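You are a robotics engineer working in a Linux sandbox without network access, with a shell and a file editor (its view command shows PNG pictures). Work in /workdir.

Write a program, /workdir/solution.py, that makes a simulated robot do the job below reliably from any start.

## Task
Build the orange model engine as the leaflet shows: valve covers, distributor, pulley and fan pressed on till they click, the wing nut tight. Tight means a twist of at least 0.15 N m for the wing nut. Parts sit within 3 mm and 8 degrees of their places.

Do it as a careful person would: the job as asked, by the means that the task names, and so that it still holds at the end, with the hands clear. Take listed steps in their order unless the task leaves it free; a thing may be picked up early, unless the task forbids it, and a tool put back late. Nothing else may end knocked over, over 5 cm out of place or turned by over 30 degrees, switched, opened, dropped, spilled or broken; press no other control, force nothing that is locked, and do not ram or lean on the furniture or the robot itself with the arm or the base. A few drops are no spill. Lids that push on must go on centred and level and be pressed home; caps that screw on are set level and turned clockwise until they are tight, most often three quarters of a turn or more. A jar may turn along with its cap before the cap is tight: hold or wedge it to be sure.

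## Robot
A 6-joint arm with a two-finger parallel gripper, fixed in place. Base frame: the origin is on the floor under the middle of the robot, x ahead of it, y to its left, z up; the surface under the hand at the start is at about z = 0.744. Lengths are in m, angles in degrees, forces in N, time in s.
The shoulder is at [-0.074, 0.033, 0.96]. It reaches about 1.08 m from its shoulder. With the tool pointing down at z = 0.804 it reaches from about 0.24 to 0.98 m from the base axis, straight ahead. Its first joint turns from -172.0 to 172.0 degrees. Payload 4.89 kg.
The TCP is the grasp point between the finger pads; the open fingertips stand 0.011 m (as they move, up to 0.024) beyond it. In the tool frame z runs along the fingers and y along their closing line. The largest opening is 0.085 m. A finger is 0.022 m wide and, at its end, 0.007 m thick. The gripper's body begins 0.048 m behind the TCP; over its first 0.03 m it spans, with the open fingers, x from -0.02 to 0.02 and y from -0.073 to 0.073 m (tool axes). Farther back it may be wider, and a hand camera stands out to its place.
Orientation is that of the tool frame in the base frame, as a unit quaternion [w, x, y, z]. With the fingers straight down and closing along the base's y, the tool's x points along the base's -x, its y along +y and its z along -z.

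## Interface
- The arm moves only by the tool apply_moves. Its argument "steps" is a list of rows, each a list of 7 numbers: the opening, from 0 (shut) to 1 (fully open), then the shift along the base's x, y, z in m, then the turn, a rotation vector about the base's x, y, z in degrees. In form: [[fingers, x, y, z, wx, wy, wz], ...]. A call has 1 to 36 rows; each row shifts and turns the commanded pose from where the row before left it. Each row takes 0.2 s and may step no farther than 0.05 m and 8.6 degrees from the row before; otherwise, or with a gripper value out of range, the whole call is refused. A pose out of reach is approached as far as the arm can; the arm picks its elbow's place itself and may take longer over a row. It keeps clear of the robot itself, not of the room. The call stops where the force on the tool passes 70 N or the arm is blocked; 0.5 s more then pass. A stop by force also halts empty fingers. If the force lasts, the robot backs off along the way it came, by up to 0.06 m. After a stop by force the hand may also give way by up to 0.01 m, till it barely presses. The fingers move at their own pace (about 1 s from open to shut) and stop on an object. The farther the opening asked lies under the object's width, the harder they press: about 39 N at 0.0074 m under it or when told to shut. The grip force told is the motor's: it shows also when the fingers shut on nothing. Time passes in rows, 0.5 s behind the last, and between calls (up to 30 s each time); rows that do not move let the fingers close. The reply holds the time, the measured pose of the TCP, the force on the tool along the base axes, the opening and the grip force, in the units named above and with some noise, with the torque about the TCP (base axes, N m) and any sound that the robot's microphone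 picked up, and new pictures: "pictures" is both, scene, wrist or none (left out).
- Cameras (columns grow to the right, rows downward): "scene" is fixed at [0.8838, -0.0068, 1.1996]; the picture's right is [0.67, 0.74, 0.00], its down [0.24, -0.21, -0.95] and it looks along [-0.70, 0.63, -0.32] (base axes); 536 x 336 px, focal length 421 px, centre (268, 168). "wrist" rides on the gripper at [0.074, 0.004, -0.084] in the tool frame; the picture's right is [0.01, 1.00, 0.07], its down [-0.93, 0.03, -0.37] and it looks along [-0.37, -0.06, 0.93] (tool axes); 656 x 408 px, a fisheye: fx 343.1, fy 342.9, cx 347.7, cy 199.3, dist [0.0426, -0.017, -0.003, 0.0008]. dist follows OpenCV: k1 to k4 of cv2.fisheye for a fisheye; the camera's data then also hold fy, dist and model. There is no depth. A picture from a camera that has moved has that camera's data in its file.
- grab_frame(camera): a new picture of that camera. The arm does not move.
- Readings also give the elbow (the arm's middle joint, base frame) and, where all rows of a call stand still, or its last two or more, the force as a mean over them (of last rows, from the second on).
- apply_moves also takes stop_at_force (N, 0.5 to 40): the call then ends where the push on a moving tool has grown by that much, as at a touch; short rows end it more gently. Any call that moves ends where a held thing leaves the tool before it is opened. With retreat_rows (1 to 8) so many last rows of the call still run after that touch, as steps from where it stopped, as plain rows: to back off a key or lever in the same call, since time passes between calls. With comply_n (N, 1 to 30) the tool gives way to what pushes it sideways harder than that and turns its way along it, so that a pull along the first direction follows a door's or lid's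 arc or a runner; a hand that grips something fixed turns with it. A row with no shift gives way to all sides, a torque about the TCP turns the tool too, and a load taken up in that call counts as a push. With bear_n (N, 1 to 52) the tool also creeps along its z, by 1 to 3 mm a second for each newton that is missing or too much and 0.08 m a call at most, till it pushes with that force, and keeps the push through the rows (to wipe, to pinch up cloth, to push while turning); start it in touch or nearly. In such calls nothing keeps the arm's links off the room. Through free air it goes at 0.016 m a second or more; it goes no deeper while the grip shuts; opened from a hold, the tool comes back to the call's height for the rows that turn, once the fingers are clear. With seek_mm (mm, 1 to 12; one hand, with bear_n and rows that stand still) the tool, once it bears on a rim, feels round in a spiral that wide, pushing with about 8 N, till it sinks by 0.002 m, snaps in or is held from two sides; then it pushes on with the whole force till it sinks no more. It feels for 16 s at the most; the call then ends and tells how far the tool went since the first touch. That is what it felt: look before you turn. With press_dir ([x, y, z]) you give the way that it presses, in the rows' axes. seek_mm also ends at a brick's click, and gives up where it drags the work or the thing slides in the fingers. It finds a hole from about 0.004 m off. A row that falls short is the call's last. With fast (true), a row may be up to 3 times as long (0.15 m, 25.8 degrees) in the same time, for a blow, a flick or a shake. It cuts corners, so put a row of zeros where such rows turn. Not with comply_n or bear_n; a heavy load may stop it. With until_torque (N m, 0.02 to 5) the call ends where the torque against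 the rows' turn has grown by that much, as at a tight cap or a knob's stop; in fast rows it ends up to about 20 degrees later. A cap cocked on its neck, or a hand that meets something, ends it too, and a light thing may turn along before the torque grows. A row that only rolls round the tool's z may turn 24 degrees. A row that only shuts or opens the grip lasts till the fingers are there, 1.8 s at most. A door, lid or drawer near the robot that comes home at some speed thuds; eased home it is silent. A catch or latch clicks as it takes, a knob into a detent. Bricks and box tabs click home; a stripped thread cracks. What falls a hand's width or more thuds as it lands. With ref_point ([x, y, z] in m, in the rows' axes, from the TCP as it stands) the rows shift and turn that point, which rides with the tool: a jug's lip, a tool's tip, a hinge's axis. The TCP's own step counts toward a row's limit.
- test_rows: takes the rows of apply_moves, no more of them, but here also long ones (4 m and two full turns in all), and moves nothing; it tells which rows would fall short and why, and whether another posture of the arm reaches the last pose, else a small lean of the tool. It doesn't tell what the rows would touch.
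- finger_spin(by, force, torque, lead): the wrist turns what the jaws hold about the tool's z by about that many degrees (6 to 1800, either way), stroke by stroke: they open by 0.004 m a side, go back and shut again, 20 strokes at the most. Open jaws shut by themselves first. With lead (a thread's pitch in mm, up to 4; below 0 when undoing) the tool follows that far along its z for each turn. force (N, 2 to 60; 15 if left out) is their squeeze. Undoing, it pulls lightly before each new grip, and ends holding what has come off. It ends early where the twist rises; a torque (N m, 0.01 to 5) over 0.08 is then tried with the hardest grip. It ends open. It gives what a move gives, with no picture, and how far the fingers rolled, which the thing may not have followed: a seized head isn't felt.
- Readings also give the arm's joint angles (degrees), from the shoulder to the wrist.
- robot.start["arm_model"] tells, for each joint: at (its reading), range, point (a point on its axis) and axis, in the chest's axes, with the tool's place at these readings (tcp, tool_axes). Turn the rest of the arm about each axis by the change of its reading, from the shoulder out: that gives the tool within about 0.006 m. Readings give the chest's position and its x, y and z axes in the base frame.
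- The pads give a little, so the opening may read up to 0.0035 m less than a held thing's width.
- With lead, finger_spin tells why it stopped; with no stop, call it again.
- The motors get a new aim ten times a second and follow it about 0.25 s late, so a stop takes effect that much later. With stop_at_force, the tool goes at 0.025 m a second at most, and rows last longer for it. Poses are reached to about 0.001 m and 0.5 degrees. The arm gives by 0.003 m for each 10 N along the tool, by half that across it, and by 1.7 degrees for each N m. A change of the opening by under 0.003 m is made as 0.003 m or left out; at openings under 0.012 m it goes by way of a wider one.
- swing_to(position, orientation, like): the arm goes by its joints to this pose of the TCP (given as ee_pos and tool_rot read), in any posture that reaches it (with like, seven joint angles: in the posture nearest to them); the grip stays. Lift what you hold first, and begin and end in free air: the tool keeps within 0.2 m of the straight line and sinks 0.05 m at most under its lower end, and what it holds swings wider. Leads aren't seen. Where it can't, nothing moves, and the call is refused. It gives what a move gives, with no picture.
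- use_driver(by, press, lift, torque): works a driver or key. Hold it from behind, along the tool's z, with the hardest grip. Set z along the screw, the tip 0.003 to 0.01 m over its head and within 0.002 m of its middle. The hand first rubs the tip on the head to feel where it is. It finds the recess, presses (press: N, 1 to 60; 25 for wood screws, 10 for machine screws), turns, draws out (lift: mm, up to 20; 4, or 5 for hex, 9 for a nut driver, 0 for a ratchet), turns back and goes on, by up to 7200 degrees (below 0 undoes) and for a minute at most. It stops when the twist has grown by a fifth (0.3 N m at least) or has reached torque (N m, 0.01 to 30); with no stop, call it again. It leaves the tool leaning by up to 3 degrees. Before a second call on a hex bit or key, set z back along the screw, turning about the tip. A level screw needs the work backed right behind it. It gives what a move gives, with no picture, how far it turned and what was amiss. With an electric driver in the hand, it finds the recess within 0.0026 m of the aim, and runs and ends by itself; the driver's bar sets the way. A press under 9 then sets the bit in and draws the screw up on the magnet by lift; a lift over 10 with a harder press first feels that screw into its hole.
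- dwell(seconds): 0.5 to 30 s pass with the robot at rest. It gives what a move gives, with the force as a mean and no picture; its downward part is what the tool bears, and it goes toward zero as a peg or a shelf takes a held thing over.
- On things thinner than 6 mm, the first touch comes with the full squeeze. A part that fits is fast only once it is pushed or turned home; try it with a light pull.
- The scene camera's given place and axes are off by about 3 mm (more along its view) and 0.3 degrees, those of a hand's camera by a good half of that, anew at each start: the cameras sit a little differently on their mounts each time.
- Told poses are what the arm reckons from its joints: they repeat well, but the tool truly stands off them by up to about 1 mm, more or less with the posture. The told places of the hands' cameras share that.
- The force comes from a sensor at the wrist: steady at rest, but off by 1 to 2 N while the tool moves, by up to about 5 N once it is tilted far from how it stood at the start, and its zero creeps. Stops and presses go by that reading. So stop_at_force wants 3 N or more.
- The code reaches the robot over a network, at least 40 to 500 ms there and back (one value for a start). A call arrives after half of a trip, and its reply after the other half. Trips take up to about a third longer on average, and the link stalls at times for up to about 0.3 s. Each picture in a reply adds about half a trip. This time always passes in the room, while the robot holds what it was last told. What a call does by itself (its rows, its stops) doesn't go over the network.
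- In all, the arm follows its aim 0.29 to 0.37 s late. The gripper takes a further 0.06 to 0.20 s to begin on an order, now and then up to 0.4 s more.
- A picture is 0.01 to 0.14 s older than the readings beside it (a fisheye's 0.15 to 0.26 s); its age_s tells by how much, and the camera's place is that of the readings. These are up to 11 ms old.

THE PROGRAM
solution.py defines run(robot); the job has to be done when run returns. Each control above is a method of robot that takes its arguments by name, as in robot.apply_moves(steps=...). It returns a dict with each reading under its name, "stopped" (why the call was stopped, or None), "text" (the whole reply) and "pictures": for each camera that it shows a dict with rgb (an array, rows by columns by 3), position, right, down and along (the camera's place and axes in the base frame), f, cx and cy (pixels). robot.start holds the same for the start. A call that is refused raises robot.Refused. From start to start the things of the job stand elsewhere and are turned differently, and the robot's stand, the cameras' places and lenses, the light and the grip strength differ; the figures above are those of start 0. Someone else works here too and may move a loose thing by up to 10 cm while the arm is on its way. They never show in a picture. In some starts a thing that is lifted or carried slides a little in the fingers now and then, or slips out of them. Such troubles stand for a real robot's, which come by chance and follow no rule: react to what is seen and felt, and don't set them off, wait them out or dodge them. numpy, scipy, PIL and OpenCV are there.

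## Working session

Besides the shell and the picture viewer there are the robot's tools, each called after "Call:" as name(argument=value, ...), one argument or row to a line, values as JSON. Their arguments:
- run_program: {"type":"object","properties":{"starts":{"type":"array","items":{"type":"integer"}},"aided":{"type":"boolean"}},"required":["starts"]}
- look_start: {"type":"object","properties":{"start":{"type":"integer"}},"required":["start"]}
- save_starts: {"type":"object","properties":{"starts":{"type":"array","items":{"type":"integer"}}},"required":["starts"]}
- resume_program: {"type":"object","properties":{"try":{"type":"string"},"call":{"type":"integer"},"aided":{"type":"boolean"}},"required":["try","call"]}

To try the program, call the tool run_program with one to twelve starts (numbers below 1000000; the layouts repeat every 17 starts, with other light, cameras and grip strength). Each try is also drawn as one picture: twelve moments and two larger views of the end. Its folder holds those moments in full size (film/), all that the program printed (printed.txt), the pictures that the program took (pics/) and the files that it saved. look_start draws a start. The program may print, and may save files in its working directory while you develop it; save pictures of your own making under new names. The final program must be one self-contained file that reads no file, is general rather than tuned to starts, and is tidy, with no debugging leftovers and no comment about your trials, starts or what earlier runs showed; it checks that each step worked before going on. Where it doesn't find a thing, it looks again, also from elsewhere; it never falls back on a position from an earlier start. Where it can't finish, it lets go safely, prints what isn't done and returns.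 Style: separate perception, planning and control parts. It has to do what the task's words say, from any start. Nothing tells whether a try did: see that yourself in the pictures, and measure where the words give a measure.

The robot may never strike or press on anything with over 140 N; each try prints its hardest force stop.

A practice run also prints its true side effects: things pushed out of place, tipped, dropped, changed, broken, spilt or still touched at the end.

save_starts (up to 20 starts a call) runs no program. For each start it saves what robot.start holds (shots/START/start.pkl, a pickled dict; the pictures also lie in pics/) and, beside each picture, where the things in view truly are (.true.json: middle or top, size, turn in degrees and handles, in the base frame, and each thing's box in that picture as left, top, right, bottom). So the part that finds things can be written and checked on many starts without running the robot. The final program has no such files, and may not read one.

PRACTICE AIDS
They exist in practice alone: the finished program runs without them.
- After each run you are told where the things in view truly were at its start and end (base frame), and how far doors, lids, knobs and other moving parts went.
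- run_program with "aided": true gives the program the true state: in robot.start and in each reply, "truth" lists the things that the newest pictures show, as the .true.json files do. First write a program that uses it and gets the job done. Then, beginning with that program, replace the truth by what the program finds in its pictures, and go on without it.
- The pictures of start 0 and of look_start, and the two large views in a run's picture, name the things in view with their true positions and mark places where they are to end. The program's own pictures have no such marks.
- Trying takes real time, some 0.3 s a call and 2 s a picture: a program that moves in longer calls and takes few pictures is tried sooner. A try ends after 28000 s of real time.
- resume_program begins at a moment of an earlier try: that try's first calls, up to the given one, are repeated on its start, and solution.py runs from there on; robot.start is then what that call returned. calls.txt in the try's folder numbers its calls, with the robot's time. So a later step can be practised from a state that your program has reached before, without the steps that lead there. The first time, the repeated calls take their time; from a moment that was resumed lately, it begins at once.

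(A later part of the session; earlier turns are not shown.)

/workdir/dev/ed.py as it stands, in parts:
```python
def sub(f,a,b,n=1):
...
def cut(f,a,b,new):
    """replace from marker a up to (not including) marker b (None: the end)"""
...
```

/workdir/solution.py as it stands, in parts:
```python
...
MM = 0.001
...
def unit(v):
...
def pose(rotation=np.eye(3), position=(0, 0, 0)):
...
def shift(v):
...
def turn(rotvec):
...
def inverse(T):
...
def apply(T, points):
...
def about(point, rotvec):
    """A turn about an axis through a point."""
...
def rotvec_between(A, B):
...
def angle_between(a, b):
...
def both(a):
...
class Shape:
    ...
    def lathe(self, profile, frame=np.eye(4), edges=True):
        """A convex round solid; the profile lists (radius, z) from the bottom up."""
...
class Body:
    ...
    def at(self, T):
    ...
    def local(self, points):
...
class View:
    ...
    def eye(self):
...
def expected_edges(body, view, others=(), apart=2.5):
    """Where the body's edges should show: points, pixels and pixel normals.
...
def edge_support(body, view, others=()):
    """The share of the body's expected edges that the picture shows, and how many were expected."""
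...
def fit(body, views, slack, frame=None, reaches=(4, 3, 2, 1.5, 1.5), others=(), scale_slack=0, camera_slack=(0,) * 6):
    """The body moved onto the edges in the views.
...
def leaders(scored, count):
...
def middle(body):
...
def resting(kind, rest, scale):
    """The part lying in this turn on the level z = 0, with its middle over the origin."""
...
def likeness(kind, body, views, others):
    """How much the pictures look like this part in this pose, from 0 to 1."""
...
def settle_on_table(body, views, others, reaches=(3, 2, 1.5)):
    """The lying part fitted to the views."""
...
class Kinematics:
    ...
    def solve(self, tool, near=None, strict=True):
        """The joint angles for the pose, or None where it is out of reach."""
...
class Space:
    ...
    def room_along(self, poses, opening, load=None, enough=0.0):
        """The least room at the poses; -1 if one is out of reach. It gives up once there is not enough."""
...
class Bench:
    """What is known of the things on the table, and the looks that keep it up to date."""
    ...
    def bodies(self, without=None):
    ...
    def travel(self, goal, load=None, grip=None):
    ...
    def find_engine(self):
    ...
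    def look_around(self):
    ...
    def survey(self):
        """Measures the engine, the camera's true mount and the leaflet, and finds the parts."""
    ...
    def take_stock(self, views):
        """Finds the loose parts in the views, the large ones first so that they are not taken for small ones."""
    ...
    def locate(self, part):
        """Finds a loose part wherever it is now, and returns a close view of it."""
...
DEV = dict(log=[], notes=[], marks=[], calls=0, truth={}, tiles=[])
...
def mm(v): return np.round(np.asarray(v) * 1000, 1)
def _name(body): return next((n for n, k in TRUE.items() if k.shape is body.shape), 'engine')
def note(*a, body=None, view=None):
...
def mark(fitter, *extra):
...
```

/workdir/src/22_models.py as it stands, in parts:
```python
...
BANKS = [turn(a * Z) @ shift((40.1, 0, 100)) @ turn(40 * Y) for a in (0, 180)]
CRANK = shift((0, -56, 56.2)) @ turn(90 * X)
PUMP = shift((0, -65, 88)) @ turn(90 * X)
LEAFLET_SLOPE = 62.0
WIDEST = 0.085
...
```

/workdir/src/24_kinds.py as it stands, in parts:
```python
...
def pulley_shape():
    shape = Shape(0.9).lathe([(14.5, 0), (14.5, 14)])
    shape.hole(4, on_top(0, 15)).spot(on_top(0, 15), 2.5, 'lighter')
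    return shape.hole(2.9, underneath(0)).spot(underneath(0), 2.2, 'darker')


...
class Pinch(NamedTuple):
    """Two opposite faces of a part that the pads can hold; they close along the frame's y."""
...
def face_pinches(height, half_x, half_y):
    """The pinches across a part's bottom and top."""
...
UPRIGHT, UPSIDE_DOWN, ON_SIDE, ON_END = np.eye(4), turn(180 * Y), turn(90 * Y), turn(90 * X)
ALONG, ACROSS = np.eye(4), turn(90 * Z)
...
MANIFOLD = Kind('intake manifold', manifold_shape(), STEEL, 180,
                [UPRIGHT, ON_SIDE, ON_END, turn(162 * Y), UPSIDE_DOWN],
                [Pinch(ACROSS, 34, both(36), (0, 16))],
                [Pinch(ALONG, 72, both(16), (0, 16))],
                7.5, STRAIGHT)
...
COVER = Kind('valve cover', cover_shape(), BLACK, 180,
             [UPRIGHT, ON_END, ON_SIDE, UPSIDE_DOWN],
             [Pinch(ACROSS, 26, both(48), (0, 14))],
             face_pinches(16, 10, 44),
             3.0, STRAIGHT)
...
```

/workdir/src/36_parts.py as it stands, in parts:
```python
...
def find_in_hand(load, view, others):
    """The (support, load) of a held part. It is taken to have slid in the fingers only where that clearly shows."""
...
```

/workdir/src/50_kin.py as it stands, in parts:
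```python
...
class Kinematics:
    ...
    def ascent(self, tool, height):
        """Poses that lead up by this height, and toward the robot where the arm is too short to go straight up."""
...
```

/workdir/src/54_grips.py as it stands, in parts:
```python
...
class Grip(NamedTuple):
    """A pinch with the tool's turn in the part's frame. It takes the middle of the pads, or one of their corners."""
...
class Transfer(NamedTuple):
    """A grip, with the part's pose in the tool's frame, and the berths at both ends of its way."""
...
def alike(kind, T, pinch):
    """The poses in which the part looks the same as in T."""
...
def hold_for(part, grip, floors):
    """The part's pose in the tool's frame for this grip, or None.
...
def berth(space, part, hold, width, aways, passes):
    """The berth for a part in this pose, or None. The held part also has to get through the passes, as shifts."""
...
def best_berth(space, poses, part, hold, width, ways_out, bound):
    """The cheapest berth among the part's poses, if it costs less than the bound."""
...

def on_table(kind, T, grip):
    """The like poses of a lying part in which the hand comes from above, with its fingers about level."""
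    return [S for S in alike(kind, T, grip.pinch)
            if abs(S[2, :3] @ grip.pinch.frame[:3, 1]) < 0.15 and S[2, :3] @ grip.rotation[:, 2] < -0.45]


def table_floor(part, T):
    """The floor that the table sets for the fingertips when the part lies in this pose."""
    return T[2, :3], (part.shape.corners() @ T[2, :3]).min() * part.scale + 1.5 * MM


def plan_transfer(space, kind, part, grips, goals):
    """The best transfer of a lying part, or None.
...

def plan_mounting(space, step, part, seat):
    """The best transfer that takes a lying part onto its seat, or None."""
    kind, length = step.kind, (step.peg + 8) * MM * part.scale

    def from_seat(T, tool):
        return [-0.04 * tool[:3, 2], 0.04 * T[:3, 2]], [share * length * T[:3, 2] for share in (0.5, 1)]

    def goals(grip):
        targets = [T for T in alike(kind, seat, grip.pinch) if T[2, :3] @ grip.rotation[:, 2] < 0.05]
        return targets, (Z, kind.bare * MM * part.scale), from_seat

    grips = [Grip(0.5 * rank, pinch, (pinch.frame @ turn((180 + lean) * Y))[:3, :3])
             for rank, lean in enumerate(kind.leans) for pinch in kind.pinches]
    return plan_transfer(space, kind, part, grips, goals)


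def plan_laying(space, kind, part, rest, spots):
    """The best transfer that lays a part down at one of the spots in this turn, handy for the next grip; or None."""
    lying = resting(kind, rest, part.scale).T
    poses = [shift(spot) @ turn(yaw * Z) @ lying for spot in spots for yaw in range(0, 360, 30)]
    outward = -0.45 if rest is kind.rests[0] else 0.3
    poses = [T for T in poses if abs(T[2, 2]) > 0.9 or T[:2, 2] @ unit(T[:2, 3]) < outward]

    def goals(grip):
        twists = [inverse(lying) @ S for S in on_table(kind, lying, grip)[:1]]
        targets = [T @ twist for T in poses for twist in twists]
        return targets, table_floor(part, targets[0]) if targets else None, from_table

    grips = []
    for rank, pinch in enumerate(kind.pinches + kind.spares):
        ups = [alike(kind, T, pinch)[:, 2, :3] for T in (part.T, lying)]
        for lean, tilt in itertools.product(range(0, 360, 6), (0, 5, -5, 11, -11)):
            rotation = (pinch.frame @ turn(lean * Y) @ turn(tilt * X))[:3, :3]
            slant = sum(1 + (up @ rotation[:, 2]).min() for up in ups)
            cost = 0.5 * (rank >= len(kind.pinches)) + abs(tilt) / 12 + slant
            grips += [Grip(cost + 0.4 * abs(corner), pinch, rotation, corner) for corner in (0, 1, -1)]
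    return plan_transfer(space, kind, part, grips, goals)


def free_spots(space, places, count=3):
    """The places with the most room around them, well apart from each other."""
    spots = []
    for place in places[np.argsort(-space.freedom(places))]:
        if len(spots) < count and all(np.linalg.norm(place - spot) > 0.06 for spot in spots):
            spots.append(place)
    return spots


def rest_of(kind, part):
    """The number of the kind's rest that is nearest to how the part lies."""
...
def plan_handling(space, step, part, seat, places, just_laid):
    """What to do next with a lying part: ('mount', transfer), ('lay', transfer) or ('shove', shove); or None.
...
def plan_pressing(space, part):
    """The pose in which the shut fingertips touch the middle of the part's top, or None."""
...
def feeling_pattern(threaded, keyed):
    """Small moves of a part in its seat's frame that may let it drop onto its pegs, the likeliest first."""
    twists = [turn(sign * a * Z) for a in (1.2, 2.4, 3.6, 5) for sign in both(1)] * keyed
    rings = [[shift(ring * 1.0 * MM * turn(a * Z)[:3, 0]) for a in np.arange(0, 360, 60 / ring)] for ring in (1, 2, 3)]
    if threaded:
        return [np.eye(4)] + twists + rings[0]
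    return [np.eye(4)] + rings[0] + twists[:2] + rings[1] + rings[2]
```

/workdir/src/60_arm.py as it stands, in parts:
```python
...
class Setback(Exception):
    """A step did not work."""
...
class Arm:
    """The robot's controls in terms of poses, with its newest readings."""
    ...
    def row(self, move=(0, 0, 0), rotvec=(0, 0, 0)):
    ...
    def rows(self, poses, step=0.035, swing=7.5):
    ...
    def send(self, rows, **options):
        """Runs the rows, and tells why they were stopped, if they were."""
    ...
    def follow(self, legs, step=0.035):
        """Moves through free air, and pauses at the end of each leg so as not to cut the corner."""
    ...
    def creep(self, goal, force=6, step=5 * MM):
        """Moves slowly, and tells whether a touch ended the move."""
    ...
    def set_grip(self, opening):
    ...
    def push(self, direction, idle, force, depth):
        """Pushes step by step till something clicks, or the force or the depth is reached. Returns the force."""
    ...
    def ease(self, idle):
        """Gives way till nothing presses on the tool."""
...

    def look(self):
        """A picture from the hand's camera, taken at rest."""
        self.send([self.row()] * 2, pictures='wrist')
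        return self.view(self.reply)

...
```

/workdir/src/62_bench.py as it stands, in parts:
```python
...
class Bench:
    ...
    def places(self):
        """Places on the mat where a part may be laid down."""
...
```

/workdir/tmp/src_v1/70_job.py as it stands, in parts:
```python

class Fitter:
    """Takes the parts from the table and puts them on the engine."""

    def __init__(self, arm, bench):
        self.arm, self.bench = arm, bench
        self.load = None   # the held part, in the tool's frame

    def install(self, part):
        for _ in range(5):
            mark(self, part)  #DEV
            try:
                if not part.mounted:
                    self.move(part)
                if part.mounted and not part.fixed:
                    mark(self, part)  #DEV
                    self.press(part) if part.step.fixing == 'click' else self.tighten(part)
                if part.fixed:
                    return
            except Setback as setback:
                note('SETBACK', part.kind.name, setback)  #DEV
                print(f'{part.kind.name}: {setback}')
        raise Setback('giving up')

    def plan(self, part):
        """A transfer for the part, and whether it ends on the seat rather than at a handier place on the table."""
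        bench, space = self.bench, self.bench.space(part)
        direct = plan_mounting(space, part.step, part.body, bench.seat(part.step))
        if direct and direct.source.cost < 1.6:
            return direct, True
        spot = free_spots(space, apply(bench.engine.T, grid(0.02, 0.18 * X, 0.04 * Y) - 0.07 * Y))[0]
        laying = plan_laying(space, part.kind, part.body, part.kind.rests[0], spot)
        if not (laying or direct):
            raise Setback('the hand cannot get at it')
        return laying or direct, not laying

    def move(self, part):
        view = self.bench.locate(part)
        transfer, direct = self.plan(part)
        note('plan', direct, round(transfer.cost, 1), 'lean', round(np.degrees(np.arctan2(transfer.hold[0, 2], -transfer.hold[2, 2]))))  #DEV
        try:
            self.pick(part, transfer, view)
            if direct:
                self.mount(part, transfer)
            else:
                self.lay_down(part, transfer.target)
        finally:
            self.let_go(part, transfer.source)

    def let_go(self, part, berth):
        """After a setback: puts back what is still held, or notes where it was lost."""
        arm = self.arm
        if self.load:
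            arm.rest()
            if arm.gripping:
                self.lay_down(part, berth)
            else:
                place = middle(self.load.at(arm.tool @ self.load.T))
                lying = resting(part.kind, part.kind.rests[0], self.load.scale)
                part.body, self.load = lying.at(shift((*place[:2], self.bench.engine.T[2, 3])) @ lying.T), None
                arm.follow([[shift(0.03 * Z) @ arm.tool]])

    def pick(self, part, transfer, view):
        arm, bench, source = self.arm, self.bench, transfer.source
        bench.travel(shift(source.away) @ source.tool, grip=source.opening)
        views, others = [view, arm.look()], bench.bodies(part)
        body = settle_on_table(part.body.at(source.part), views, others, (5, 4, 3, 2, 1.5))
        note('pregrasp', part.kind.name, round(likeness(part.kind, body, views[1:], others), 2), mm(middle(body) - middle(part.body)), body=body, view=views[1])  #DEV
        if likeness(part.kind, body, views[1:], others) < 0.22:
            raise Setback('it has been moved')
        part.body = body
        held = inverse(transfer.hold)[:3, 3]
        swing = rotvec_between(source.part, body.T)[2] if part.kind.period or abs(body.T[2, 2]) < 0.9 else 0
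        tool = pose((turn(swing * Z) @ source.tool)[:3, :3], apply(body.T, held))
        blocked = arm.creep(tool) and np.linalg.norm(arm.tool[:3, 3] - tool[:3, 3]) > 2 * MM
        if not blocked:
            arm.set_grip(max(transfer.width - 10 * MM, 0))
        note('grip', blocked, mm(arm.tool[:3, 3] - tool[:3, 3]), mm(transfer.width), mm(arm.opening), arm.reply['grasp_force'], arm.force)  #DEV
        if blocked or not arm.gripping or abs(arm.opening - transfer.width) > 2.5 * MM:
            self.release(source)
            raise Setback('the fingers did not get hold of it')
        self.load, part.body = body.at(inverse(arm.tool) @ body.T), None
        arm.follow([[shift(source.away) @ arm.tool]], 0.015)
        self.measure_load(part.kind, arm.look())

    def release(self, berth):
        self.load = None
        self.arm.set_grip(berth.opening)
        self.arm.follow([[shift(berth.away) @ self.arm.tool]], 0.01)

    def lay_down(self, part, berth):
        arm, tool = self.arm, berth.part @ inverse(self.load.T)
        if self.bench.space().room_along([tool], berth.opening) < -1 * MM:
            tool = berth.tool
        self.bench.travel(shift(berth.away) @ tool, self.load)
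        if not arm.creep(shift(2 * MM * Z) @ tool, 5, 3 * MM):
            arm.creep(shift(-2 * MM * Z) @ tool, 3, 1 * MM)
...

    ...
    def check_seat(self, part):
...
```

```bash
cd /workdir && cat > tmp/e.py <<'E'
exec(open('dev/ed.py').read())
sub('src/24_kinds.py',"lathe([(14.5, 0), (14.5, 14)])","lathe([(14.2, 0), (14.2, 14)])")
sub('src/22_models.py',"PUMP = shift((0, -65, 88))","PUMP = shift((0, -65.8, 88))")
sub('src/22_models.py',"CRANK = shift((0, -56, 56.2))","CRANK = shift((0, -56.3, 56.2))")
sub('src/24_kinds.py',"[UPRIGHT, ON_SIDE, ON_END, turn(162 * Y), UPSIDE_DOWN]","[UPRIGHT, ON_END, ON_SIDE, turn(163 * Y), UPSIDE_DOWN]")
sub('src/24_kinds.py',"[Pinch(ALONG, 72, both(16), (0, 16))]","[Pinch(ALONG, 72, both(16), (0, 16)), *face_pinches(16, 16, 36)]")
f='src/54_grips.py'
cut(f,'def on_table(','def table_floor(','''def on_table(kind, T, grip):
    """The like poses of a lying part in which the hand comes from above, those with level fingers first."""
    slopes = [(-abs(S[2, :3] @ grip.pinch.frame[:3, 1]), S) for S in alike(kind, T, grip.pinch)]
    return leaders([(slope, S) for slope, S in slopes if slope > -0.32 and S[2, :3] @ grip.rotation[:, 2] < -0.45], 36)


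''')
cut(f,'def plan_mounting(','def plan_laying(','''def mounting_grips(kind):
    return [Grip(0.5 * rank, pinch, (pinch.frame @ turn((180 + lean) * Y))[:3, :3])
            for rank, lean in enumerate(kind.leans) for pinch in kind.pinches]


def plan_mounting(space, step, part, seat):
    """The best transfer that takes a lying part onto its seat, or None."""
    kind, length = step.kind, (step.peg + 8) * MM * part.scale

    def from_seat(T, tool):
        return [-0.04 * tool[:3, 2], 0.04 * T[:3, 2]], [share * length * T[:3, 2] for share in (0.5, 1)]

    def goals(grip):
        targets = [T for T in alike(kind, seat, grip.pinch) if T[2, :3] @ grip.rotation[:, 2] < 0.05]
        return targets, (Z, kind.bare * MM * part.scale), from_seat

    return plan_transfer(space, kind, part, mounting_grips(kind), goals)


def plan_regrip(space, kind, part):
    """A transfer that begins and ends where the part sits on its stud, or None."""
    for grip in mounting_grips(kind):
        hold, width = hold_for(part, grip, [(Z, kind.bare * MM * part.scale)]), grip.pinch.width * MM * part.scale
        found = hold is not None and best_berth(space, alike(kind, part.T, grip.pinch), part, hold, width,
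                                                lambda T, tool: ([0.04 * Z], [5 * MM * Z]), np.inf)
        if found:
            return Transfer(found.cost, width, hold, found, found)
    return None


''')
open('/workdir/src/70_job.py','w').write('''

class Fitter:
    """Takes the parts from the table and puts them on the engine."""

    ATTEMPTS = 24
    PITCH = 0.8 * MM
    TIGHT = 0.3   # N m

    def __init__(self, arm, bench):
        self.arm, self.bench = arm, bench
        self.load = None   # the held part, in the tool's frame

    def install(self, part):
        for _ in range(self.ATTEMPTS):
            mark(self, part)  #DEV
            try:
                if not part.mounted:
                    self.handle(part)
                elif part.step.fixing == 'click':
                    self.press(part)
                else:
                    self.reseat(part)
            except Missing:
                raise
            except Setback as setback:
                note('SETBACK', part.kind.name, setback)  #DEV
                print(f'{part.kind.name}: {setback}')
            if part.fixed:
                return
        raise Setback(f'the {part.kind.name} does not go on')

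    def handle(self, part):
        """Mounts a loose part, or brings it to where it can be gripped for mounting."""
        bench = self.bench
        views = bench.locate(part)
        plan = plan_handling(bench.space(part), part.step, part.body, bench.seat(part.step), bench.places(), part.just_laid)
        part.just_laid = False
        if plan is None:
            self.make_room(part)
            raise Setback('the hand cannot get at it')
        action, how = plan
        note('plan', action, *([] if action == 'shove' else [round(how.cost, 1), 'lean', round(angle_between(how.source.tool[:3, 2], -Z)), round(angle_between(how.target.tool[:3, 2], -Z)), 'tilt', round(angle_between(how.target.part[:3, 2], Z))]))  #DEV
        if action == 'shove':
            self.shove(part, how)
        else:
            self.carry(part, how, views, action == 'mount')

    def make_room(self, part):
        """Lays the nearest other loose part aside."""
        near = [(-gap(other.body, part.body, 0.07), other) for other in self.bench.parts
                if other is not part and other.body and not other.mounted]
        for other in leaders([pair for pair in near if pair[0] > -0.07], 1):
            self.lay_aside(other)

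    def clear_alley(self):
        """Fetches what lies behind the engine while the bare block still leaves room for the hand."""
        for part in self.bench.parts:
            for _ in range(3):
                if part.body and behind_engine(self.bench.engine, part.body):
                    try:
                        self.lay_aside(part)
                    except Setback as setback:
                        note('SETBACK', part.kind.name, setback)  #DEV
                        print(f'{part.kind.name}: {setback}')

    def lay_aside(self, part):
        views = self.bench.locate(part)
        space, rest = self.bench.space(part), part.kind.rests[rest_of(part.kind, part.body)]
        transfer = plan_laying(space, part.kind, part.body, rest, free_spots(space, self.bench.places()))
        note('aside', part.kind.name, transfer and round(transfer.cost, 1))  #DEV
        if transfer:
            self.carry(part, transfer, views, False)

    def shove(self, part, shove):
        arm, over = self.arm, shift(0.04 * Z)
        self.bench.travel(over @ shove.tool, grip=0.0)
        if not arm.creep(shove.tool):
            arm.creep(shift(shove.stroke) @ shove.tool)
            part.body = part.body.at(shift((arm.tool - shove.tool)[:3, 3] * [1, 1, 0]) @ part.body.T)
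        arm.follow([[shift(-3 * MM * unit(shove.stroke)) @ arm.tool], [over @ arm.tool]], 0.01)

    def carry(self, part, transfer, views, to_seat):
        """Takes a lying part to its seat or to another place on the table."""
        try:
            self.grasp(part, transfer, views)
            self.arm.follow([[shift(transfer.source.away) @ self.arm.tool]], 0.015)
            self.measure_load()
            if to_seat:
                self.put_on(part, transfer.target, self.line_up(part, transfer))
            else:
                self.lay_down(part, transfer.target)
                part.just_laid = True
        finally:
            self.put_back(part, transfer.source)

    def reseat(self, part):
        """Grips a part that sits on the stud but is not home, and puts it on anew."""
        transfer = plan_regrip(self.bench.space(part), part.kind, part.body)
        if transfer is None:
            raise Setback('the hand cannot get at it')
        try:
            self.grasp(part, transfer, [])
            seats = alike(part.kind, self.bench.seat(part.step), part.kind.pinches[0])
            seat = min(seats, key=lambda T: np.linalg.norm(rotvec_between(T, transfer.target.part)))
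            if part.step.fixing == 'screw':
                seat = seat @ turn(rotvec_between(seat, transfer.target.part)[2] * Z)
            self.put_on(part, transfer.target, seat)
        except Setback:
            self.release(transfer.target)
            self.bench.check_seat(part)
            raise

    def put_back(self, part, berth):
        """After a setback: puts back what is still held, or notes where it was lost."""
        arm, bench = self.arm, self.bench
        try:
            if self.load:
                arm.rest()
            if self.load and arm.gripping:
                self.lay_down(part, berth)
        finally:
            if self.load:
                place, seat = middle(self.load.at(arm.tool @ self.load.T)), bench.seat(part.step)
                lying = resting(part.kind, part.kind.rests[0], self.load.scale)
                part.body = lying.at(shift((*place[:2], bench.engine.T[2, 3])) @ lying.T)
                self.release(berth._replace(away=0.03 * Z))
                if np.linalg.norm(apply(inverse(seat), place)[:2]) < 0.01:
                    bench.check_seat(part)

    def grasp(self, part, transfer, views):
        arm, bench, source = self.arm, self.bench, transfer.source
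        bench.travel(shift(source.away) @ source.tool, grip=source.opening)
        view, others = arm.look(), bench.bodies(part)
        body = settle_on_table(part.body.at(source.part), views + [view], others, (4, 3, 2, 1.5))
        note('pregrasp', part.kind.name, round(likeness(part.kind, body, [view], others), 2), mm(middle(body) - middle(part.body)), body=body, view=view)  #DEV
        if len(expected_edges(body, view, others)[0]) > 20 and likeness(part.kind, body, [view], others) < 0.17:
            raise Setback('it has been moved')
        part.body = body
        swing = rotvec_between(source.part, body.T)[2] if part.kind.period or abs(body.T[2, 2]) < 0.9 else 0
        tool = pose((turn(swing * Z) @ source.tool)[:3, :3], apply(body.T, inverse(transfer.hold)[:3, 3]))
        blocked = arm.creep(tool) and np.linalg.norm(arm.tool[:3, 3] - tool[:3, 3]) > 2 * MM
        if not blocked:
            arm.set_grip(0.0)
        note('grip', blocked, mm(arm.tool[:3, 3] - tool[:3, 3]), mm(transfer.width), mm(arm.opening), arm.reply['grasp_force'], arm.force)  #DEV
        if blocked or not arm.gripping or abs(arm.opening - transfer.width) > 3 * MM:
            self.release(source)
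            bench.take_stock(bench.look_around())
            raise Setback('the fingers did not get hold of it')
        self.load, part.body, part.mounted = body.at(inverse(arm.tool) @ body.T), None, False

    def release(self, berth):
        self.load = None
        self.arm.set_grip(berth.opening)
        self.arm.follow([[shift(berth.away) @ self.arm.tool]], 0.01)

    def lay_down(self, part, berth):
        arm, tool = self.arm, berth.part @ inverse(self.load.T)
        if self.bench.space().room_along([tool], berth.opening) < -1 * MM:
            tool = berth.tool
        self.bench.travel(shift(berth.away) @ tool, self.load)
        if not arm.creep(shift(2 * MM * Z) @ tool, 5, 3 * MM):
            arm.creep(shift(-2 * MM * Z) @ tool, 3, 1 * MM)
        note('laid', mm(arm.tool[:3, 3] - tool[:3, 3]))  #DEV
        if arm.tool[2, 3] - tool[2, 3] > 8 * MM:
            arm.follow([[shift(berth.away) @ tool]], 0.01)
            raise Setback('something lies where it was to go')
        part.body = self.load.at(arm.tool @ self.load.T)
        self.release(berth)

    def measure_load(self):
        """Looks how the part lies in the fingers, and returns the view."""
        view = self.arm.look()
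        if not self.arm.gripping:
            raise Setback('it slipped out of the fingers')
        support, load = find_in_hand(self.load, view, [])
        note('load', _name(load).split()[-1], find_in_hand.all, mm(middle(load) - middle(self.load)), np.round(rotvec_between(self.load.T, load.T), 1), body=load.at(view.tool @ load.T), view=view)  #DEV
        if support > 0.25:
            self.load = load
        return view

    def line_up(self, part, transfer):
        """Brings the held part over its pegs, and returns the pose in which it would be home."""
        arm, bench, step = self.arm, self.bench, part.step
        twist = inverse(bench.seat(step)) @ transfer.target.part
        off = shift((step.peg + 5) * MM * bench.engine.scale * Z)
        bench.travel(transfer.target.part @ off @ shift(0.01 * Z) @ inverse(self.load.T), self.load)
        view = self.measure_load()
        others = bench.bodies()[1:] + [self.load.at(view.tool @ self.load.T)]
        engine = fit(bench.engine, [view], (1, 1, 0.5, 0.15, 0.15, 0.3), shift(bench.seat(step)[:3, 3]), others=others)
        note('engine', round(edge_support(engine, view, others)[0], 2), mm(apply(inverse(bench.seat(step)), bench.seat(step, engine)[:3, 3])), np.round(rotvec_between(bench.engine.T, engine.T), 2), body=engine, view=view)  #DEV
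        seat = bench.seat(step, engine) @ twist
        arm.creep(seat @ off @ inverse(self.load.T))
        return seat

    def put_on(self, part, berth, seat):
        """Slides the held part on, fixes it as far as the grip allows, lets go and checks it."""
        mark(self, part, berth, seat)  #DEV
        arm, fixing, clicks = self.arm, part.step.fixing, self.arm.clicks
        idle = arm.rest()
        self.slide_on(part, seat)
        if fixing == 'click' and arm.clicks == clicks:
            arm.push(-seat[:3, 2], idle, 25, 5 * MM)
        arm.ease(idle)
        done = self.tighten(seat) if fixing == 'screw' else fixing == 'rest' or arm.clicks > clicks
        part.body, part.mounted, part.fixed = self.load.at(seat), True, done
        self.release(berth)
        self.confirm(part)

    def confirm(self, part):
        """A part counts as fixed only if it is also seen on its seat; one that gives no click has to be seen home."""
        out = self.bench.check_seat(part)
        part.fixed = part.fixed and part.mounted and (part.step.fixing == 'click' or out < 3 * MM)

    def gap(self, seat):
        """How far the held part still is from home."""
        return (inverse(seat) @ self.arm.tool @ self.load.T)[2, 3]

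    def slide_on(self, part, seat):
        """Slides the held part onto its pegs, and feels for them where it bears on their tips."""
        peg = part.step.peg * MM * self.load.scale
        if not (self.feel(seat, feeling_pattern(False, part.kind is COVER), peg - 2 * MM) and (
                part.step.fixing == 'screw' or self.feel(seat, feeling_pattern(True, bool(part.kind.period)), 3 * MM))):
            self.arm.creep(shift((peg + 0.012 - self.gap(seat)) * seat[:3, 2]) @ self.arm.tool, 25)
            raise Setback('it does not slide on')

    def feel(self, seat, pattern, depth):
        """Tries the pattern's moves till the part is seen and felt to be within this depth of home."""
        for count, move in enumerate(pattern, 1):
            if self.gap(seat) < depth:
                break
            self.peck(seat @ move)
            if self.gap(seat) < depth or count % 7 == 2:
                self.measure_load()
        return self.gap(seat) < depth

    def peck(self, seat):
        arm, gap = self.arm, self.gap(seat)
        up = shift(1.5 * MM * seat[:3, 2]) @ arm.tool
        arm.send(arm.rows([up, seat @ shift((gap + 1.5 * MM) * Z) @ inverse(self.load.T)]))
        arm.creep(seat @ shift(-4 * MM * Z) @ inverse(self.load.T), 6, 2 * MM)
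        note('peck', mm((inverse(seat) @ arm.tool @ self.load.T)[:3, 3]), seat[:3, :3].T @ arm.force, bool(arm.reply['stopped']), arm.reply.get('heard'))  #DEV

    def press(self, part):
        """Presses a part that sits on its pegs with the shut fingertips, till it clicks."""
        arm, axis, clicks = self.arm, self.bench.seat(part.step)[:3, 2], self.arm.clicks
        tool = plan_pressing(self.bench.space(part), part.body.at(self.bench.seat(part.step)))
        if tool is None:
            raise Setback('the fingers cannot get at it')
        self.bench.travel(shift(0.02 * axis) @ tool, grip=0.0)
        idle = arm.rest()
        arm.creep(shift(-2 * MM * axis) @ tool, 5, 3 * MM)
        if arm.clicks == clicks:
            arm.push(-axis, idle, 52, 8 * MM)
        arm.ease(idle)
        part.fixed = arm.clicks > clicks
        arm.follow([[shift(0.04 * axis) @ tool]], 0.01)
        arm.set_grip(0.05)
        self.confirm(part)

    def tighten(self, seat):
        """Turns the held nut clockwise, half a turn with each grip. Tells whether it became tight."""
        arm, start, idle = self.arm, self.arm.tool, self.arm.torque[2]
        centre, room = (start @ self.load.T)[:3, 3], max(self.gap(seat), 0)
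        end = 70 - arm.kinematics.solve(start, care=0)[-1]
        angle = sunk = 0.0

        def stroke(degrees, sinking, **options):
            shares = np.linspace(0, 1, int(abs(degrees) / 7) + 2)[1:]
            poses = [shift(-(sunk + s * sinking) * Z) @ about(centre, -(angle + s * degrees) * Z) @ start for s in shares]
            return arm.send(arm.rows(poses, swing=8.4), **options)

        for _ in range(24):
            sinking = np.clip(self.PITCH * self.load.scale * (end - angle) / 360, 0, room - sunk)
            if end > angle and stroke(end - angle, sinking, until_torque=0.1):
                for _ in range(12):
                    arm.send([arm.row(rotvec=-4 * Z)] + [arm.row()] * 2)
                    note('twist', arm.torque[2], idle, mm(arm.opening), arm.reply.get('heard'))  #DEV
                    if arm.torque[2] - idle > self.TIGHT:
                        return True
            note('screw', mm(self.gap(seat)), arm.force, arm.torque[2], mm(arm.opening), arm.reply.get('heard'))  #DEV
            sunk += sinking
            angle = end + arm.kinematics.solve(arm.tool, care=0)[-1] - 70
            arm.set_grip(0.042)
            stroke(-180 * (angle > end - 45), 0)
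            angle -= 180 * (angle > end - 45)
            arm.set_grip(0.0)
            if not arm.gripping:
                raise Setback('it is no longer between the fingers')
        return False


def run(robot):
    arm = Arm(robot)
    bench = Bench(arm)
    fitter = Fitter(arm, bench)
    try:
        bench.find_engine()
        bench.survey()
        mark(fitter)  #DEV
        fitter.clear_alley()
        for part in bench.parts:
            fitter.install(part)
    except (Setback, robot.Refused) as setback:
        print(f'Stopped: {setback}.')
    arm.withdraw()
    undone = [part.kind.name for part in bench.parts if not part.fixed]
    print('Not done: ' + ', '.join(undone) if undone else 'The engine is built.')
''')
sub('src/60_arm.py','''    def look(self):''','''    def withdraw(self):
        """Opens the hand and raises it clear of the work."""
        self.set_grip(max(self.opening, min(self.opening + 0.012, WIDEST)))
        self.send(self.rows(self.kinematics.ascent(self.tool, 0.08)), stop_at_force=10)

    def look(self):''')
sub('src/54_grips.py','''def free_spots(''','''def behind_engine(engine, part):
    x, y, _ = engine.local(middle(part))
    return abs(x) < 0.085 and y > 0.06


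def free_spots(''')
sub('src/54_grips.py',"    return [np.eye(4)] + rings[0] + twists[:2]","    return [np.eye(4)] * 2 + rings[0] + twists[:2]")
E
python tmp/e.py; grep -E '!|shove' tmp/t26.txt; wc -l tmp/t26.txt; python dev/build.py; python -m pyflakes solution.py 2>/dev/null | head
```

```text
(0, 1, 3) nifold L4 [170  10]: lay1(0>0) shove lay1(0>0) shove lay1(0>0) shove LOOP!!!! 5s
(0, 3, 1) nifold L9 [-236   28]: lay1(26>49) shove lay0(30>60) mount 5s
(0, 3, 5) nifold L4 [147   7]: lay1(26>49) shove lay0(37>55) mount 21s
(4, 2, 1) pulley L0 [150   8]: lay1(42>48) shove lay1(0>0) lay0(30>60) mount 4s
171 tmp/t26.txt
2129 lines
```

Call:
run_program(
  starts=[0,1,2,4,5,8],
  aided=true,
)

```text
start 0: the program ran to its end; ended at 1228 s after 400 calls; force stops 0; side effects: none; picture: runs/018_start0/film.png
truly, at the start (base frame, m): intake manifold middle [0.119, 0.578, 0.757], turned -53.0 degrees; carburetor middle [0.145, 0.66, 0.757], turned 25.0 degrees; round air cleaner middle [0.043, 0.653, 0.754], turned -61.0 degrees; distributor middle [0.411, 0.679, 0.755], turned -38.0 degrees; finned valve cover middle [0.243, 0.494, 0.754], turned -143.0 degrees; finned valve cover middle [0.378, 0.447, 0.754], turned 87.0 degrees; crank pulley middle [0.449, 0.624, 0.753], turned 51.0 degrees; cooling fan middle [0.438, 0.522, 0.759], turned 157.0 degrees; wing nut middle [0.485, 0.473, 0.753], turned -148.0 degrees; boxed car middle [-0.059, 0.711, 0.758], turned 104.0 degrees
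truly, at the end (base frame, m): intake manifold middle [0.305, 0.632, 0.866], turned -6.0 degrees; carburetor middle [0.305, 0.633, 0.883], turned -6.0 degrees; round air cleaner middle [0.304, 0.632, 0.903], turned -7.0 degrees; distributor middle [0.299, 0.58, 0.872], turned -148.0 degrees; finned valve cover middle [0.351, 0.62, 0.857], turned 174.0 degrees; finned valve cover middle [0.257, 0.629, 0.857], turned 174.0 degrees; crank pulley middle [0.297, 0.558, 0.804], turned 174.0 degrees; cooling fan middle [0.296, 0.542, 0.838], turned 174.0 degrees; wing nut middle [0.304, 0.633, 0.92], turned 154.0 degrees; model engine leaflet middle [0.373, 0.839, 0.877], turned -5.0 degrees
truly, parts that move: flat teal box right side turns from 90 (shut) to 0 (open) degrees: 0 at the start, 0 to 0 on the way, 0 at the end; flat teal box right front ear turns from 90 (shut) to 0 (open) degrees: -0 at the start, -0 to -0 on the way, -0 at the end; flat teal box right back ear turns from 90 (shut) to 0 (open) degrees: 0 at the start, 0 to 0 on the way, 0 at the end; flat teal box right lid wing turns from 90 (shut) to 0 (open) degrees: 0 at the start, 0 to 0 on the way, 0 at the end; flat teal box front wall turns from 90 (shut) to 0 (open) degrees: -0 at the start, -0 to -0 on the way, -0 at the end; flat teal box wall top turns from 90 (shut) to 0 (open) degrees: -0 at the start, -0 to -0 on the way, -0 at the end
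The engine is built.
calls 400 real 1498s cpu 193s

start 1: the program ran to its end; ended at 1805 s after 750 calls; force stops 0; side effects: none; picture: runs/018_start1/film.png
truly, at the start (base frame, m): intake manifold middle [0.398, 0.623, 0.757], turned -44.0 degrees; carburetor middle [0.725, 0.278, 0.758], turned 29.0 degrees; round air cleaner middle [0.424, 0.366, 0.755], turned -140.0 degrees; distributor middle [0.669, 0.16, 0.756], turned -57.0 degrees; finned valve cover middle [0.648, 0.319, 0.755], turned -175.0 degrees; finned valve cover middle [0.714, 0.411, 0.755], turned -152.0 degrees; crank pulley middle [0.432, 0.437, 0.754], turned 44.0 degrees; cooling fan middle [0.828, 0.359, 0.76], turned 126.0 degrees; wing nut middle [0.482, 0.611, 0.754], turned -97.0 degrees
truly, at the end (base frame, m): intake manifold middle [0.582, 0.43, 0.86], turned -35.0 degrees; carburetor middle [0.581, 0.43, 0.876], turned 145.0 degrees; round air cleaner middle [0.581, 0.43, 0.895], turned -135.0 degrees; distributor middle [0.553, 0.389, 0.866], turned -132.0 degrees; finned valve cover middle [0.614, 0.398, 0.852], turned 145.0 degrees; finned valve cover middle [0.541, 0.449, 0.852], turned -35.0 degrees; crank pulley middle [0.541, 0.372, 0.802], turned -35.0 degrees; cooling fan middle [0.532, 0.36, 0.834], turned -35.0 degrees; wing nut middle [0.656, 0.222, 0.754], turned 180.0 degrees; model engine leaflet middle [0.719, 0.604, 0.878], turned -35.0 degrees
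truly, parts that move: flat teal box right side turns from 90 (shut) to 0 (open) degrees: 0 at the start, 0 to 0 on the way, 0 at the end; flat teal box right front ear turns from 90 (shut) to 0 (open) degrees: -0 at the start, -0 to -0 on the way, -0 at the end; flat teal box right back ear turns from 90 (shut) to 0 (open) degrees: 0 at the start, 0 to 0 on the way, 0 at the end; flat teal box right lid wing turns from 90 (shut) to 0 (open) degrees: 0 at the start, 0 to 0 on the way, 0 at the end; flat teal box back wall turns from 90 (shut) to 0 (open) degrees: -0 at the start, -0 to -0 on the way, -0 at the end; flat teal box front wall turns from 90 (shut) to 0 (open) degrees: -0 at the start, -0 to -0 on the way, -0 at the end; flat teal box wall top turns from 90 (shut) to 0 (open) degrees: -0 at the start, -0 to -0 on the way, -0 at the end
Stopped: the wing nut does not go on.
Not done: wing nut
calls 750 real 2007s cpu 282s

start 2: the program ran to its end; ended at 2093 s after 757 calls; force stops 0; side effects: none; picture: runs/018_start2/film.png
truly, at the start (base frame, m): intake manifold middle [0.409, 0.457, 0.756], turned -133.0 degrees; carburetor middle [0.785, 0.36, 0.756], turned 171.0 degrees; round air cleaner middle [0.39, 0.666, 0.753], turned -56.0 degrees; distributor middle [0.719, 0.252, 0.754], turned -57.0 degrees; finned valve cover middle [0.441, 0.56, 0.753], turned -93.0 degrees; finned valve cover middle [0.762, 0.436, 0.753], turned -54.0 degrees; crank pulley middle [0.847, 0.426, 0.752], turned -141.0 degrees; cooling fan middle [0.576, 0.339, 0.758], turned 44.0 degrees; wing nut middle [0.711, 0.547, 0.752], turned 164.0 degrees
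truly, at the end (base frame, m): intake manifold middle [0.627, 0.487, 0.868], turned -37.0 degrees; carburetor middle [0.627, 0.487, 0.886], turned 143.0 degrees; distributor middle [0.594, 0.444, 0.875], turned -139.0 degrees; finned valve cover middle [0.583, 0.51, 0.859], turned -37.0 degrees; finned valve cover middle [0.661, 0.451, 0.859], turned -37.0 degrees; crank pulley middle [0.58, 0.426, 0.805], turned -37.0 degrees; cooling fan middle [0.57, 0.413, 0.839], turned 143.0 degrees; wing nut middle [0.693, 0.276, 0.752], turned 0.0 degrees; model engine leaflet middle [0.764, 0.666, 0.876], turned -37.0 degrees
truly, parts that move: flat teal box right side turns from 90 (shut) to 0 (open) degrees: 0 at the start, 0 to 0 on the way, 0 at the end; flat teal box right front ear turns from 90 (shut) to 0 (open) degrees: -0 at the start, -0 to -0 on the way, -0 at the end; flat teal box right back ear turns from 90 (shut) to 0 (open) degrees: 0 at the start, 0 to 0 on the way, 0 at the end; flat teal box right lid wing turns from 90 (shut) to 0 (open) degrees: 0 at the start, 0 to 0 on the way, 0 at the end; flat teal box inner wall turns from 90 (shut) to 0 (open) degrees: 0 at the start, 0 to 0 on the way, 0 at the end; flat teal box front wall turns from 90 (shut) to 0 (open) degrees: -0 at the start, -0 to -0 on the way, -0 at the end; flat teal box wall top turns from 90 (shut) to 0 (open) degrees: -0 at the start, -0 to -0 on the way, -0 at the end; flat teal box back wall turns from 90 (shut) to 0 (open) degrees: -0 at the start, -0 to -0 on the way, -0 at the end
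Stopped: the wing nut does not go on.
Not done: wing nut
calls 757 real 2279s cpu 319s

start 4: the program ran to its end; ended at 2532 s after 896 calls; force stops 0; side effects: none; picture: runs/018_start4/film.png
truly, at the start (base frame, m): intake manifold middle [0.908, -0.196, 0.759], turned -48.0 degrees; carburetor middle [0.732, -0.231, 0.759], turned 35.0 degrees; round air cleaner middle [0.642, 0.061, 0.757], turned -5.0 degrees; distributor middle [0.685, -0.155, 0.758], turned -97.0 degrees; finned valve cover middle [0.748, 0.054, 0.756], turned -94.0 degrees; finned valve cover middle [0.826, 0.164, 0.756], turned 178.0 degrees; crank pulley middle [0.898, -0.077, 0.755], turned 23.0 degrees; cooling fan middle [0.802, -0.348, 0.762], turned 20.0 degrees; wing nut middle [0.63, -0.069, 0.756], turned -139.0 degrees
truly, at the end (base frame, m): intake manifold middle [0.817, -0.087, 0.871], turned -76.0 degrees; carburetor middle [0.817, -0.087, 0.888], turned 104.0 degrees; round air cleaner middle [0.817, -0.088, 0.909], turned -1.0 degrees; distributor middle [0.764, -0.1, 0.878], turned 156.0 degrees; finned valve cover middle [0.797, -0.042, 0.862], turned -76.0 degrees; finned valve cover middle [0.82, -0.136, 0.862], turned -76.0 degrees; crank pulley middle [0.742, -0.105, 0.808], turned 104.0 degrees; cooling fan middle [0.726, -0.109, 0.842], turned 104.0 degrees; wing nut middle [0.773, -0.282, 0.756], turned 150.0 degrees; model engine leaflet middle [1.036, -0.034, 0.879], turned -76.0 degrees
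truly, parts that move: flat teal box right side turns from 90 (shut) to 0 (open) degrees: 0 at the start, 0 to 0 on the way, 0 at the end; flat teal box right front ear turns from 90 (shut) to 0 (open) degrees: -0 at the start, -0 to -0 on the way, -0 at the end; flat teal box right back ear turns from 90 (shut) to 0 (open) degrees: 0 at the start, 0 to 0 on the way, 0 at the end; flat teal box right lid wing turns from 90 (shut) to 0 (open) degrees: 0 at the start, 0 to 0 on the way, 0 at the end; flat teal box front wall turns from 90 (shut) to 0 (open) degrees: -0 at the start, -0 to -0 on the way, -0 at the end; flat teal box back wall turns from 90 (shut) to 0 (open) degrees: -0 at the start, -0 to -0 on the way, -0 at the end; flat teal box wall top turns from 90 (shut) to 0 (open) degrees: -0 at the start, -0 to -0 on the way, -0 at the end; flat teal box inner wall turns from 90 (shut) to 0 (open) degrees: 0 at the start, 0 to 0 on the way, 0 at the end
intake manifold: something lies where it was to go
intake manifold: something lies where it was to go
intake manifold: something lies where it was to go
Stopped: the wing nut does not go on.
Not done: wing nut
calls 896 real 2694s cpu 389s

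start 5: the program ran to its end; ended at 2088 s after 743 calls; force stops 0; side effects: none; picture: runs/018_start5/film.png
truly, at the start (base frame, m): intake manifold middle [0.444, 0.408, 0.759], turned -118.0 degrees; carburetor middle [0.353, 0.496, 0.759], turned -173.0 degrees; round air cleaner middle [0.356, 0.409, 0.757], turned -108.0 degrees; distributor middle [0.464, 0.267, 0.757], turned -166.0 degrees; finned valve cover middle [0.477, 0.455, 0.756], turned 49.0 degrees; finned valve cover middle [0.687, 0.228, 0.756], turned 145.0 degrees; crank pulley middle [0.586, 0.17, 0.755], turned -166.0 degrees; cooling fan middle [0.609, 0.302, 0.761], turned -40.0 degrees; wing nut middle [0.655, 0.264, 0.755], turned 119.0 degrees; flat teal box right front ear middle [0.145, 0.652, 0.748], turned to -0.0 degrees (shut 90.0, open 0.0)
truly, at the end (base frame, m): intake manifold middle [0.569, 0.386, 0.865], turned 138.0 degrees; carburetor middle [0.569, 0.386, 0.882], turned 138.0 degrees; round air cleaner middle [0.57, 0.386, 0.902], turned -120.0 degrees; distributor middle [0.534, 0.348, 0.872], turned -142.0 degrees; finned valve cover middle [0.529, 0.411, 0.857], turned -42.0 degrees; finned valve cover middle [0.598, 0.349, 0.857], turned 138.0 degrees; crank pulley middle [0.519, 0.332, 0.805], turned -42.0 degrees; cooling fan middle [0.509, 0.32, 0.838], turned 138.0 degrees; wing nut middle [0.642, 0.2, 0.755], turned 0.0 degrees; model engine leaflet middle [0.684, 0.576, 0.879], turned -41.0 degrees
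truly, parts that move: flat teal box right front ear turns from 90 (shut) to 0 (open) degrees: -0 at the start, -0 to -0 on the way, -0 at the end; flat teal box right side turns from 90 (shut) to 0 (open) degrees: 0 at the start, 0 to 0 on the way, 0 at the end; flat teal box right back ear turns from 90 (shut) to 0 (open) degrees: 0 at the start, 0 to 0 on the way, 0 at the end; flat teal box right lid wing turns from 90 (shut) to 0 (open) degrees: 0 at the start, 0 to 0 on the way, 0 at the end; flat teal box front wall turns from 90 (shut) to 0 (open) degrees: -0 at the start, -0 to -0 on the way, -0 at the end; flat teal box back wall turns from 90 (shut) to 0 (open) degrees: -0 at the start, -0 to -0 on the way, -0 at the end; flat teal box lid turns from 90 (shut) to 0 (open) degrees: -0 at the start, -0 to -0 on the way, -0 at the end; flat teal box inner wall turns from 90 (shut) to 0 (open) degrees: 0 at the start, 0 to 0 on the way, 0 at the end
wing nut: it slipped out of the fingers
Stopped: the wing nut does not go on.
Not done: wing nut
calls 743 real 2228s cpu 307s

start 8: the program ran to its end; ended at 2206 s after 856 calls; force stops 0; side effects: none; picture: runs/018_start8/film.png
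truly, at the start (base frame, m): intake manifold middle [0.038, 0.533, 0.748], turned -89.0 degrees; carburetor middle [0.371, 0.689, 0.748], turned -158.0 degrees; round air cleaner middle [0.31, 0.591, 0.746], turned 122.0 degrees; distributor middle [0.349, 0.55, 0.747], turned 22.0 degrees; finned valve cover middle [-0.008, 0.631, 0.745], turned 99.0 degrees; finned valve cover middle [0.306, 0.691, 0.745], turned 15.0 degrees; crank pulley middle [0.136, 0.481, 0.744], turned 86.0 degrees; cooling fan middle [-0.107, 0.516, 0.749], turned -71.0 degrees; wing nut middle [0.274, 0.547, 0.745], turned 19.0 degrees
truly, at the end (base frame, m): intake manifold middle [0.165, 0.653, 0.847], turned -169.0 degrees; carburetor middle [0.165, 0.653, 0.863], turned -169.0 degrees; round air cleaner middle [0.165, 0.654, 0.881], turned 160.0 degrees; distributor middle [0.174, 0.605, 0.853], turned -110.0 degrees; finned valve cover middle [0.124, 0.637, 0.839], turned -169.0 degrees; finned valve cover middle [0.209, 0.654, 0.839], turned 11.0 degrees; crank pulley middle [0.178, 0.586, 0.791], turned -169.0 degrees; cooling fan middle [0.181, 0.572, 0.822], turned 11.0 degrees; wing nut middle [0.351, 0.641, 0.745], turned 60.0 degrees; model engine leaflet middle [0.137, 0.869, 0.869], turned 10.0 degrees
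truly, parts that move: flat teal box right side turns from 90 (shut) to 0 (open) degrees: 0 at the start, 0 to 0 on the way, 0 at the end; flat teal box right front ear turns from 90 (shut) to 0 (open) degrees: -0 at the start, -0 to -0 on the way, -0 at the end; flat teal box right back ear turns from 90 (shut) to 0 (open) degrees: 0 at the start, 0 to 0 on the way, 0 at the end; flat teal box right lid wing turns from 90 (shut) to 0 (open) degrees: 0 at the start, 0 to 0 on the way, 0 at the end; flat teal box front wall turns from 90 (shut) to 0 (open) degrees: -0 at the start, -0 to -0 on the way, -0 at the end; flat teal box wall top turns from 90 (shut) to 0 (open) degrees: -0 at the start, -0 to -0 on the way, -0 at the end; flat teal box inner wall turns from 90 (shut) to 0 (open) degrees: 0 at the start, 0 to 0 on the way, 0 at the end
intake manifold: it slipped out of the fingers
carburetor: it slipped out of the fingers
carburetor: it slipped out of the fingers
wing nut: it slipped out of the fingers
Stopped: the wing nut does not go on.
Not done: wing nut
calls 856 real 2436s cpu 407s
```

```bash
cd /workdir && sed -n '/inspect wing nut/,$p' runs/018_start1/notes.txt | grep -v MARK | head -12 | cut -c1-150; echo; sed -n '/inspect wing nut/,$p' runs/018_start0/notes.txt | grep -v MARK | cut -c1-130; grep -E '!' tmp/t26.txt | cut -c1-120| head; wc -l tmp/t26.txt
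```

```text
295 inspect wing nut 1 [(0.77, 0), (0.59, 180)] err[-0.1 -0.1 -0.1]
299 inspect wing nut 3 [(0.71, 0), (0.37, 180)] err[-0.2 -0.1 -0.2]
299 plan lay 0.0 lean 0 0 tilt 0
302 pregrasp wing nut 0.63 [-0.  0. -0.] err[-0.2 -0.1 -0.2]
304 grip False [ 0.2 -0.4 -0.6] 13.6 12.8 40.8 [-0.76 -0.19 -0.09]
306 load nut [0.82, 0.83, 0.83] [-0.   0.2  0.2] [-0.  0.  0.] err[-0.5  0.1 -0.7]
309 laid [ 0.1  0.3 -0. ]
314 inspect wing nut 1 [(0.87, 0), (0.67, 180)] err[ 0.1 -0.1 -0.1]
318 inspect wing nut 3 [(0.74, 0), (0.39, 180)] err[ 0.1 -0.1  0.3]
318 plan lay 0.0 lean 0 0 tilt 0
321 pregrasp wing nut 0.72 [ 0.  0. -0.] err[ 0.1 -0.1  0.3]
323 grip False [-0.   0.8 -0.3] 13.6 12.8 40.7 [-0.21  0.37  0.21]

306 inspect wing nut 1 [(0.88, 0), (0.5, 180)] err[1.  0.7 0.8]
310 inspect wing nut 3 [(0.77, 0), (0.39, 180)] err[1.1 0.6 1.1]
310 plan mount 2.7 lean 0 0 tilt 0
313 pregrasp wing nut 0.64 [-0.  0. -0.] err[1.  0.7 1.1]
315 grip False [-0.9 -0.5  0.2] 14.5 13.7 38.7 [ 0.09 -0.08  0.55]
317 load nut [0.28, 0.29, 0.22] [0.2 0.1 0.3] [0. 0. 0.] err[ 1.4 -0.4  0.8]
319 load nut [0.22, 0.26, 0.3] [0.1 0.  0.2] [-0.  -0.   0.1] err[0.5 0.6 0.3]
319 engine 0.63 [ 0.1  0.3 -0. ] [0.01 0.02 0.06]
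323 peck [-0.1  0.2  8.8] [-0.01 -0.91 -0.3 ] True None
325 peck [-0.3 -0.2  6.2] [ 0.01 -0.1  -0.2 ] True None
326 load nut [0.26, 0.26, 0.23] [0.3 0.  0.1] [0. 0. 0.] err[ 0.2 -0.   0.5]
327 screw 6.1 [-1.4 -2.6  0.7] 0.01 12.7 None
331 screw 5.9 [0.4 0.3 0.2] 0.01 12.7 None
335 screw 4.2 [-1.5 -2.8  0.6] 0.02 12.7 None
339 screw 4.5 [-0.1 -0.2 -2.2] 0.0 12.7 None
343 screw 3.8 [-1.3 -3.2  0.2] 0.01 12.7 None
347 screw 4.5 [-1.2 -3.2  1. ] 0.01 12.7 None
351 screw 3.2 [ 0.4  0.8 -0.7] -0.01 12.7 None
355 screw 2.4 [-2.  -2.9 -0.4] 0.03 12.7 None
359 screw 3.0 [ 0.3 -4.6  0.3] 0.01 12.7 None
363 screw 2.1 [-2.4 -3.4  0.2] 0.02 12.7 None
367 screw 1.6 [-2.5 -2.8 -0.4] 0.01 12.7 None
371 screw 1.6 [0.6 0.5 0. ] 0.02 12.7 None
375 screw 1.0 [-1.8 -2.6 -0.6] 0.01 12.7 None
379 screw 0.2 [ 0.3  0.1 -2.4] -0.02 12.7 None
383 screw 0.1 [-1.7 -2.4 -0.8] 0.07 12.7 None
388 twist 0.1 0.0 12.7 None
389 twist 0.21 0.0 12.7 None
390 twist 0.23 0.0 12.7 None
391 twist 0.26 0.0 12.7 None
392 twist 0.27 0.0 12.7 None
393 twist 0.36 0.0 12.7 None
396 seated wing nut True 0.31 [-0.2  0.1  0. ] [ -0.1  -1.7 159.4] err[ 1.1 -0.2  0.5]
398 seated wing nut True 0.45 [-0.2  0.1  0.1] [ -0.9  -0.6 159. ] err[ 1.1 -0.1  0.6]
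(0, 1, 3) nifold L4 [170  10]: lay1(0>0) shove lay1(0>0) shove lay1(0>0) shove LOOP!!!! 5s
(8, 2, 7) ng nut L2 [-10 106]: NONE!!!! 4s
(8, 3, 4) ng nut L3 [-102   40]: lay3(12>12) lay2(0>55) lay1(1>36) shove lay1(0>0) shove LOOP!!!! 3s
240 tmp/t26.txt
```

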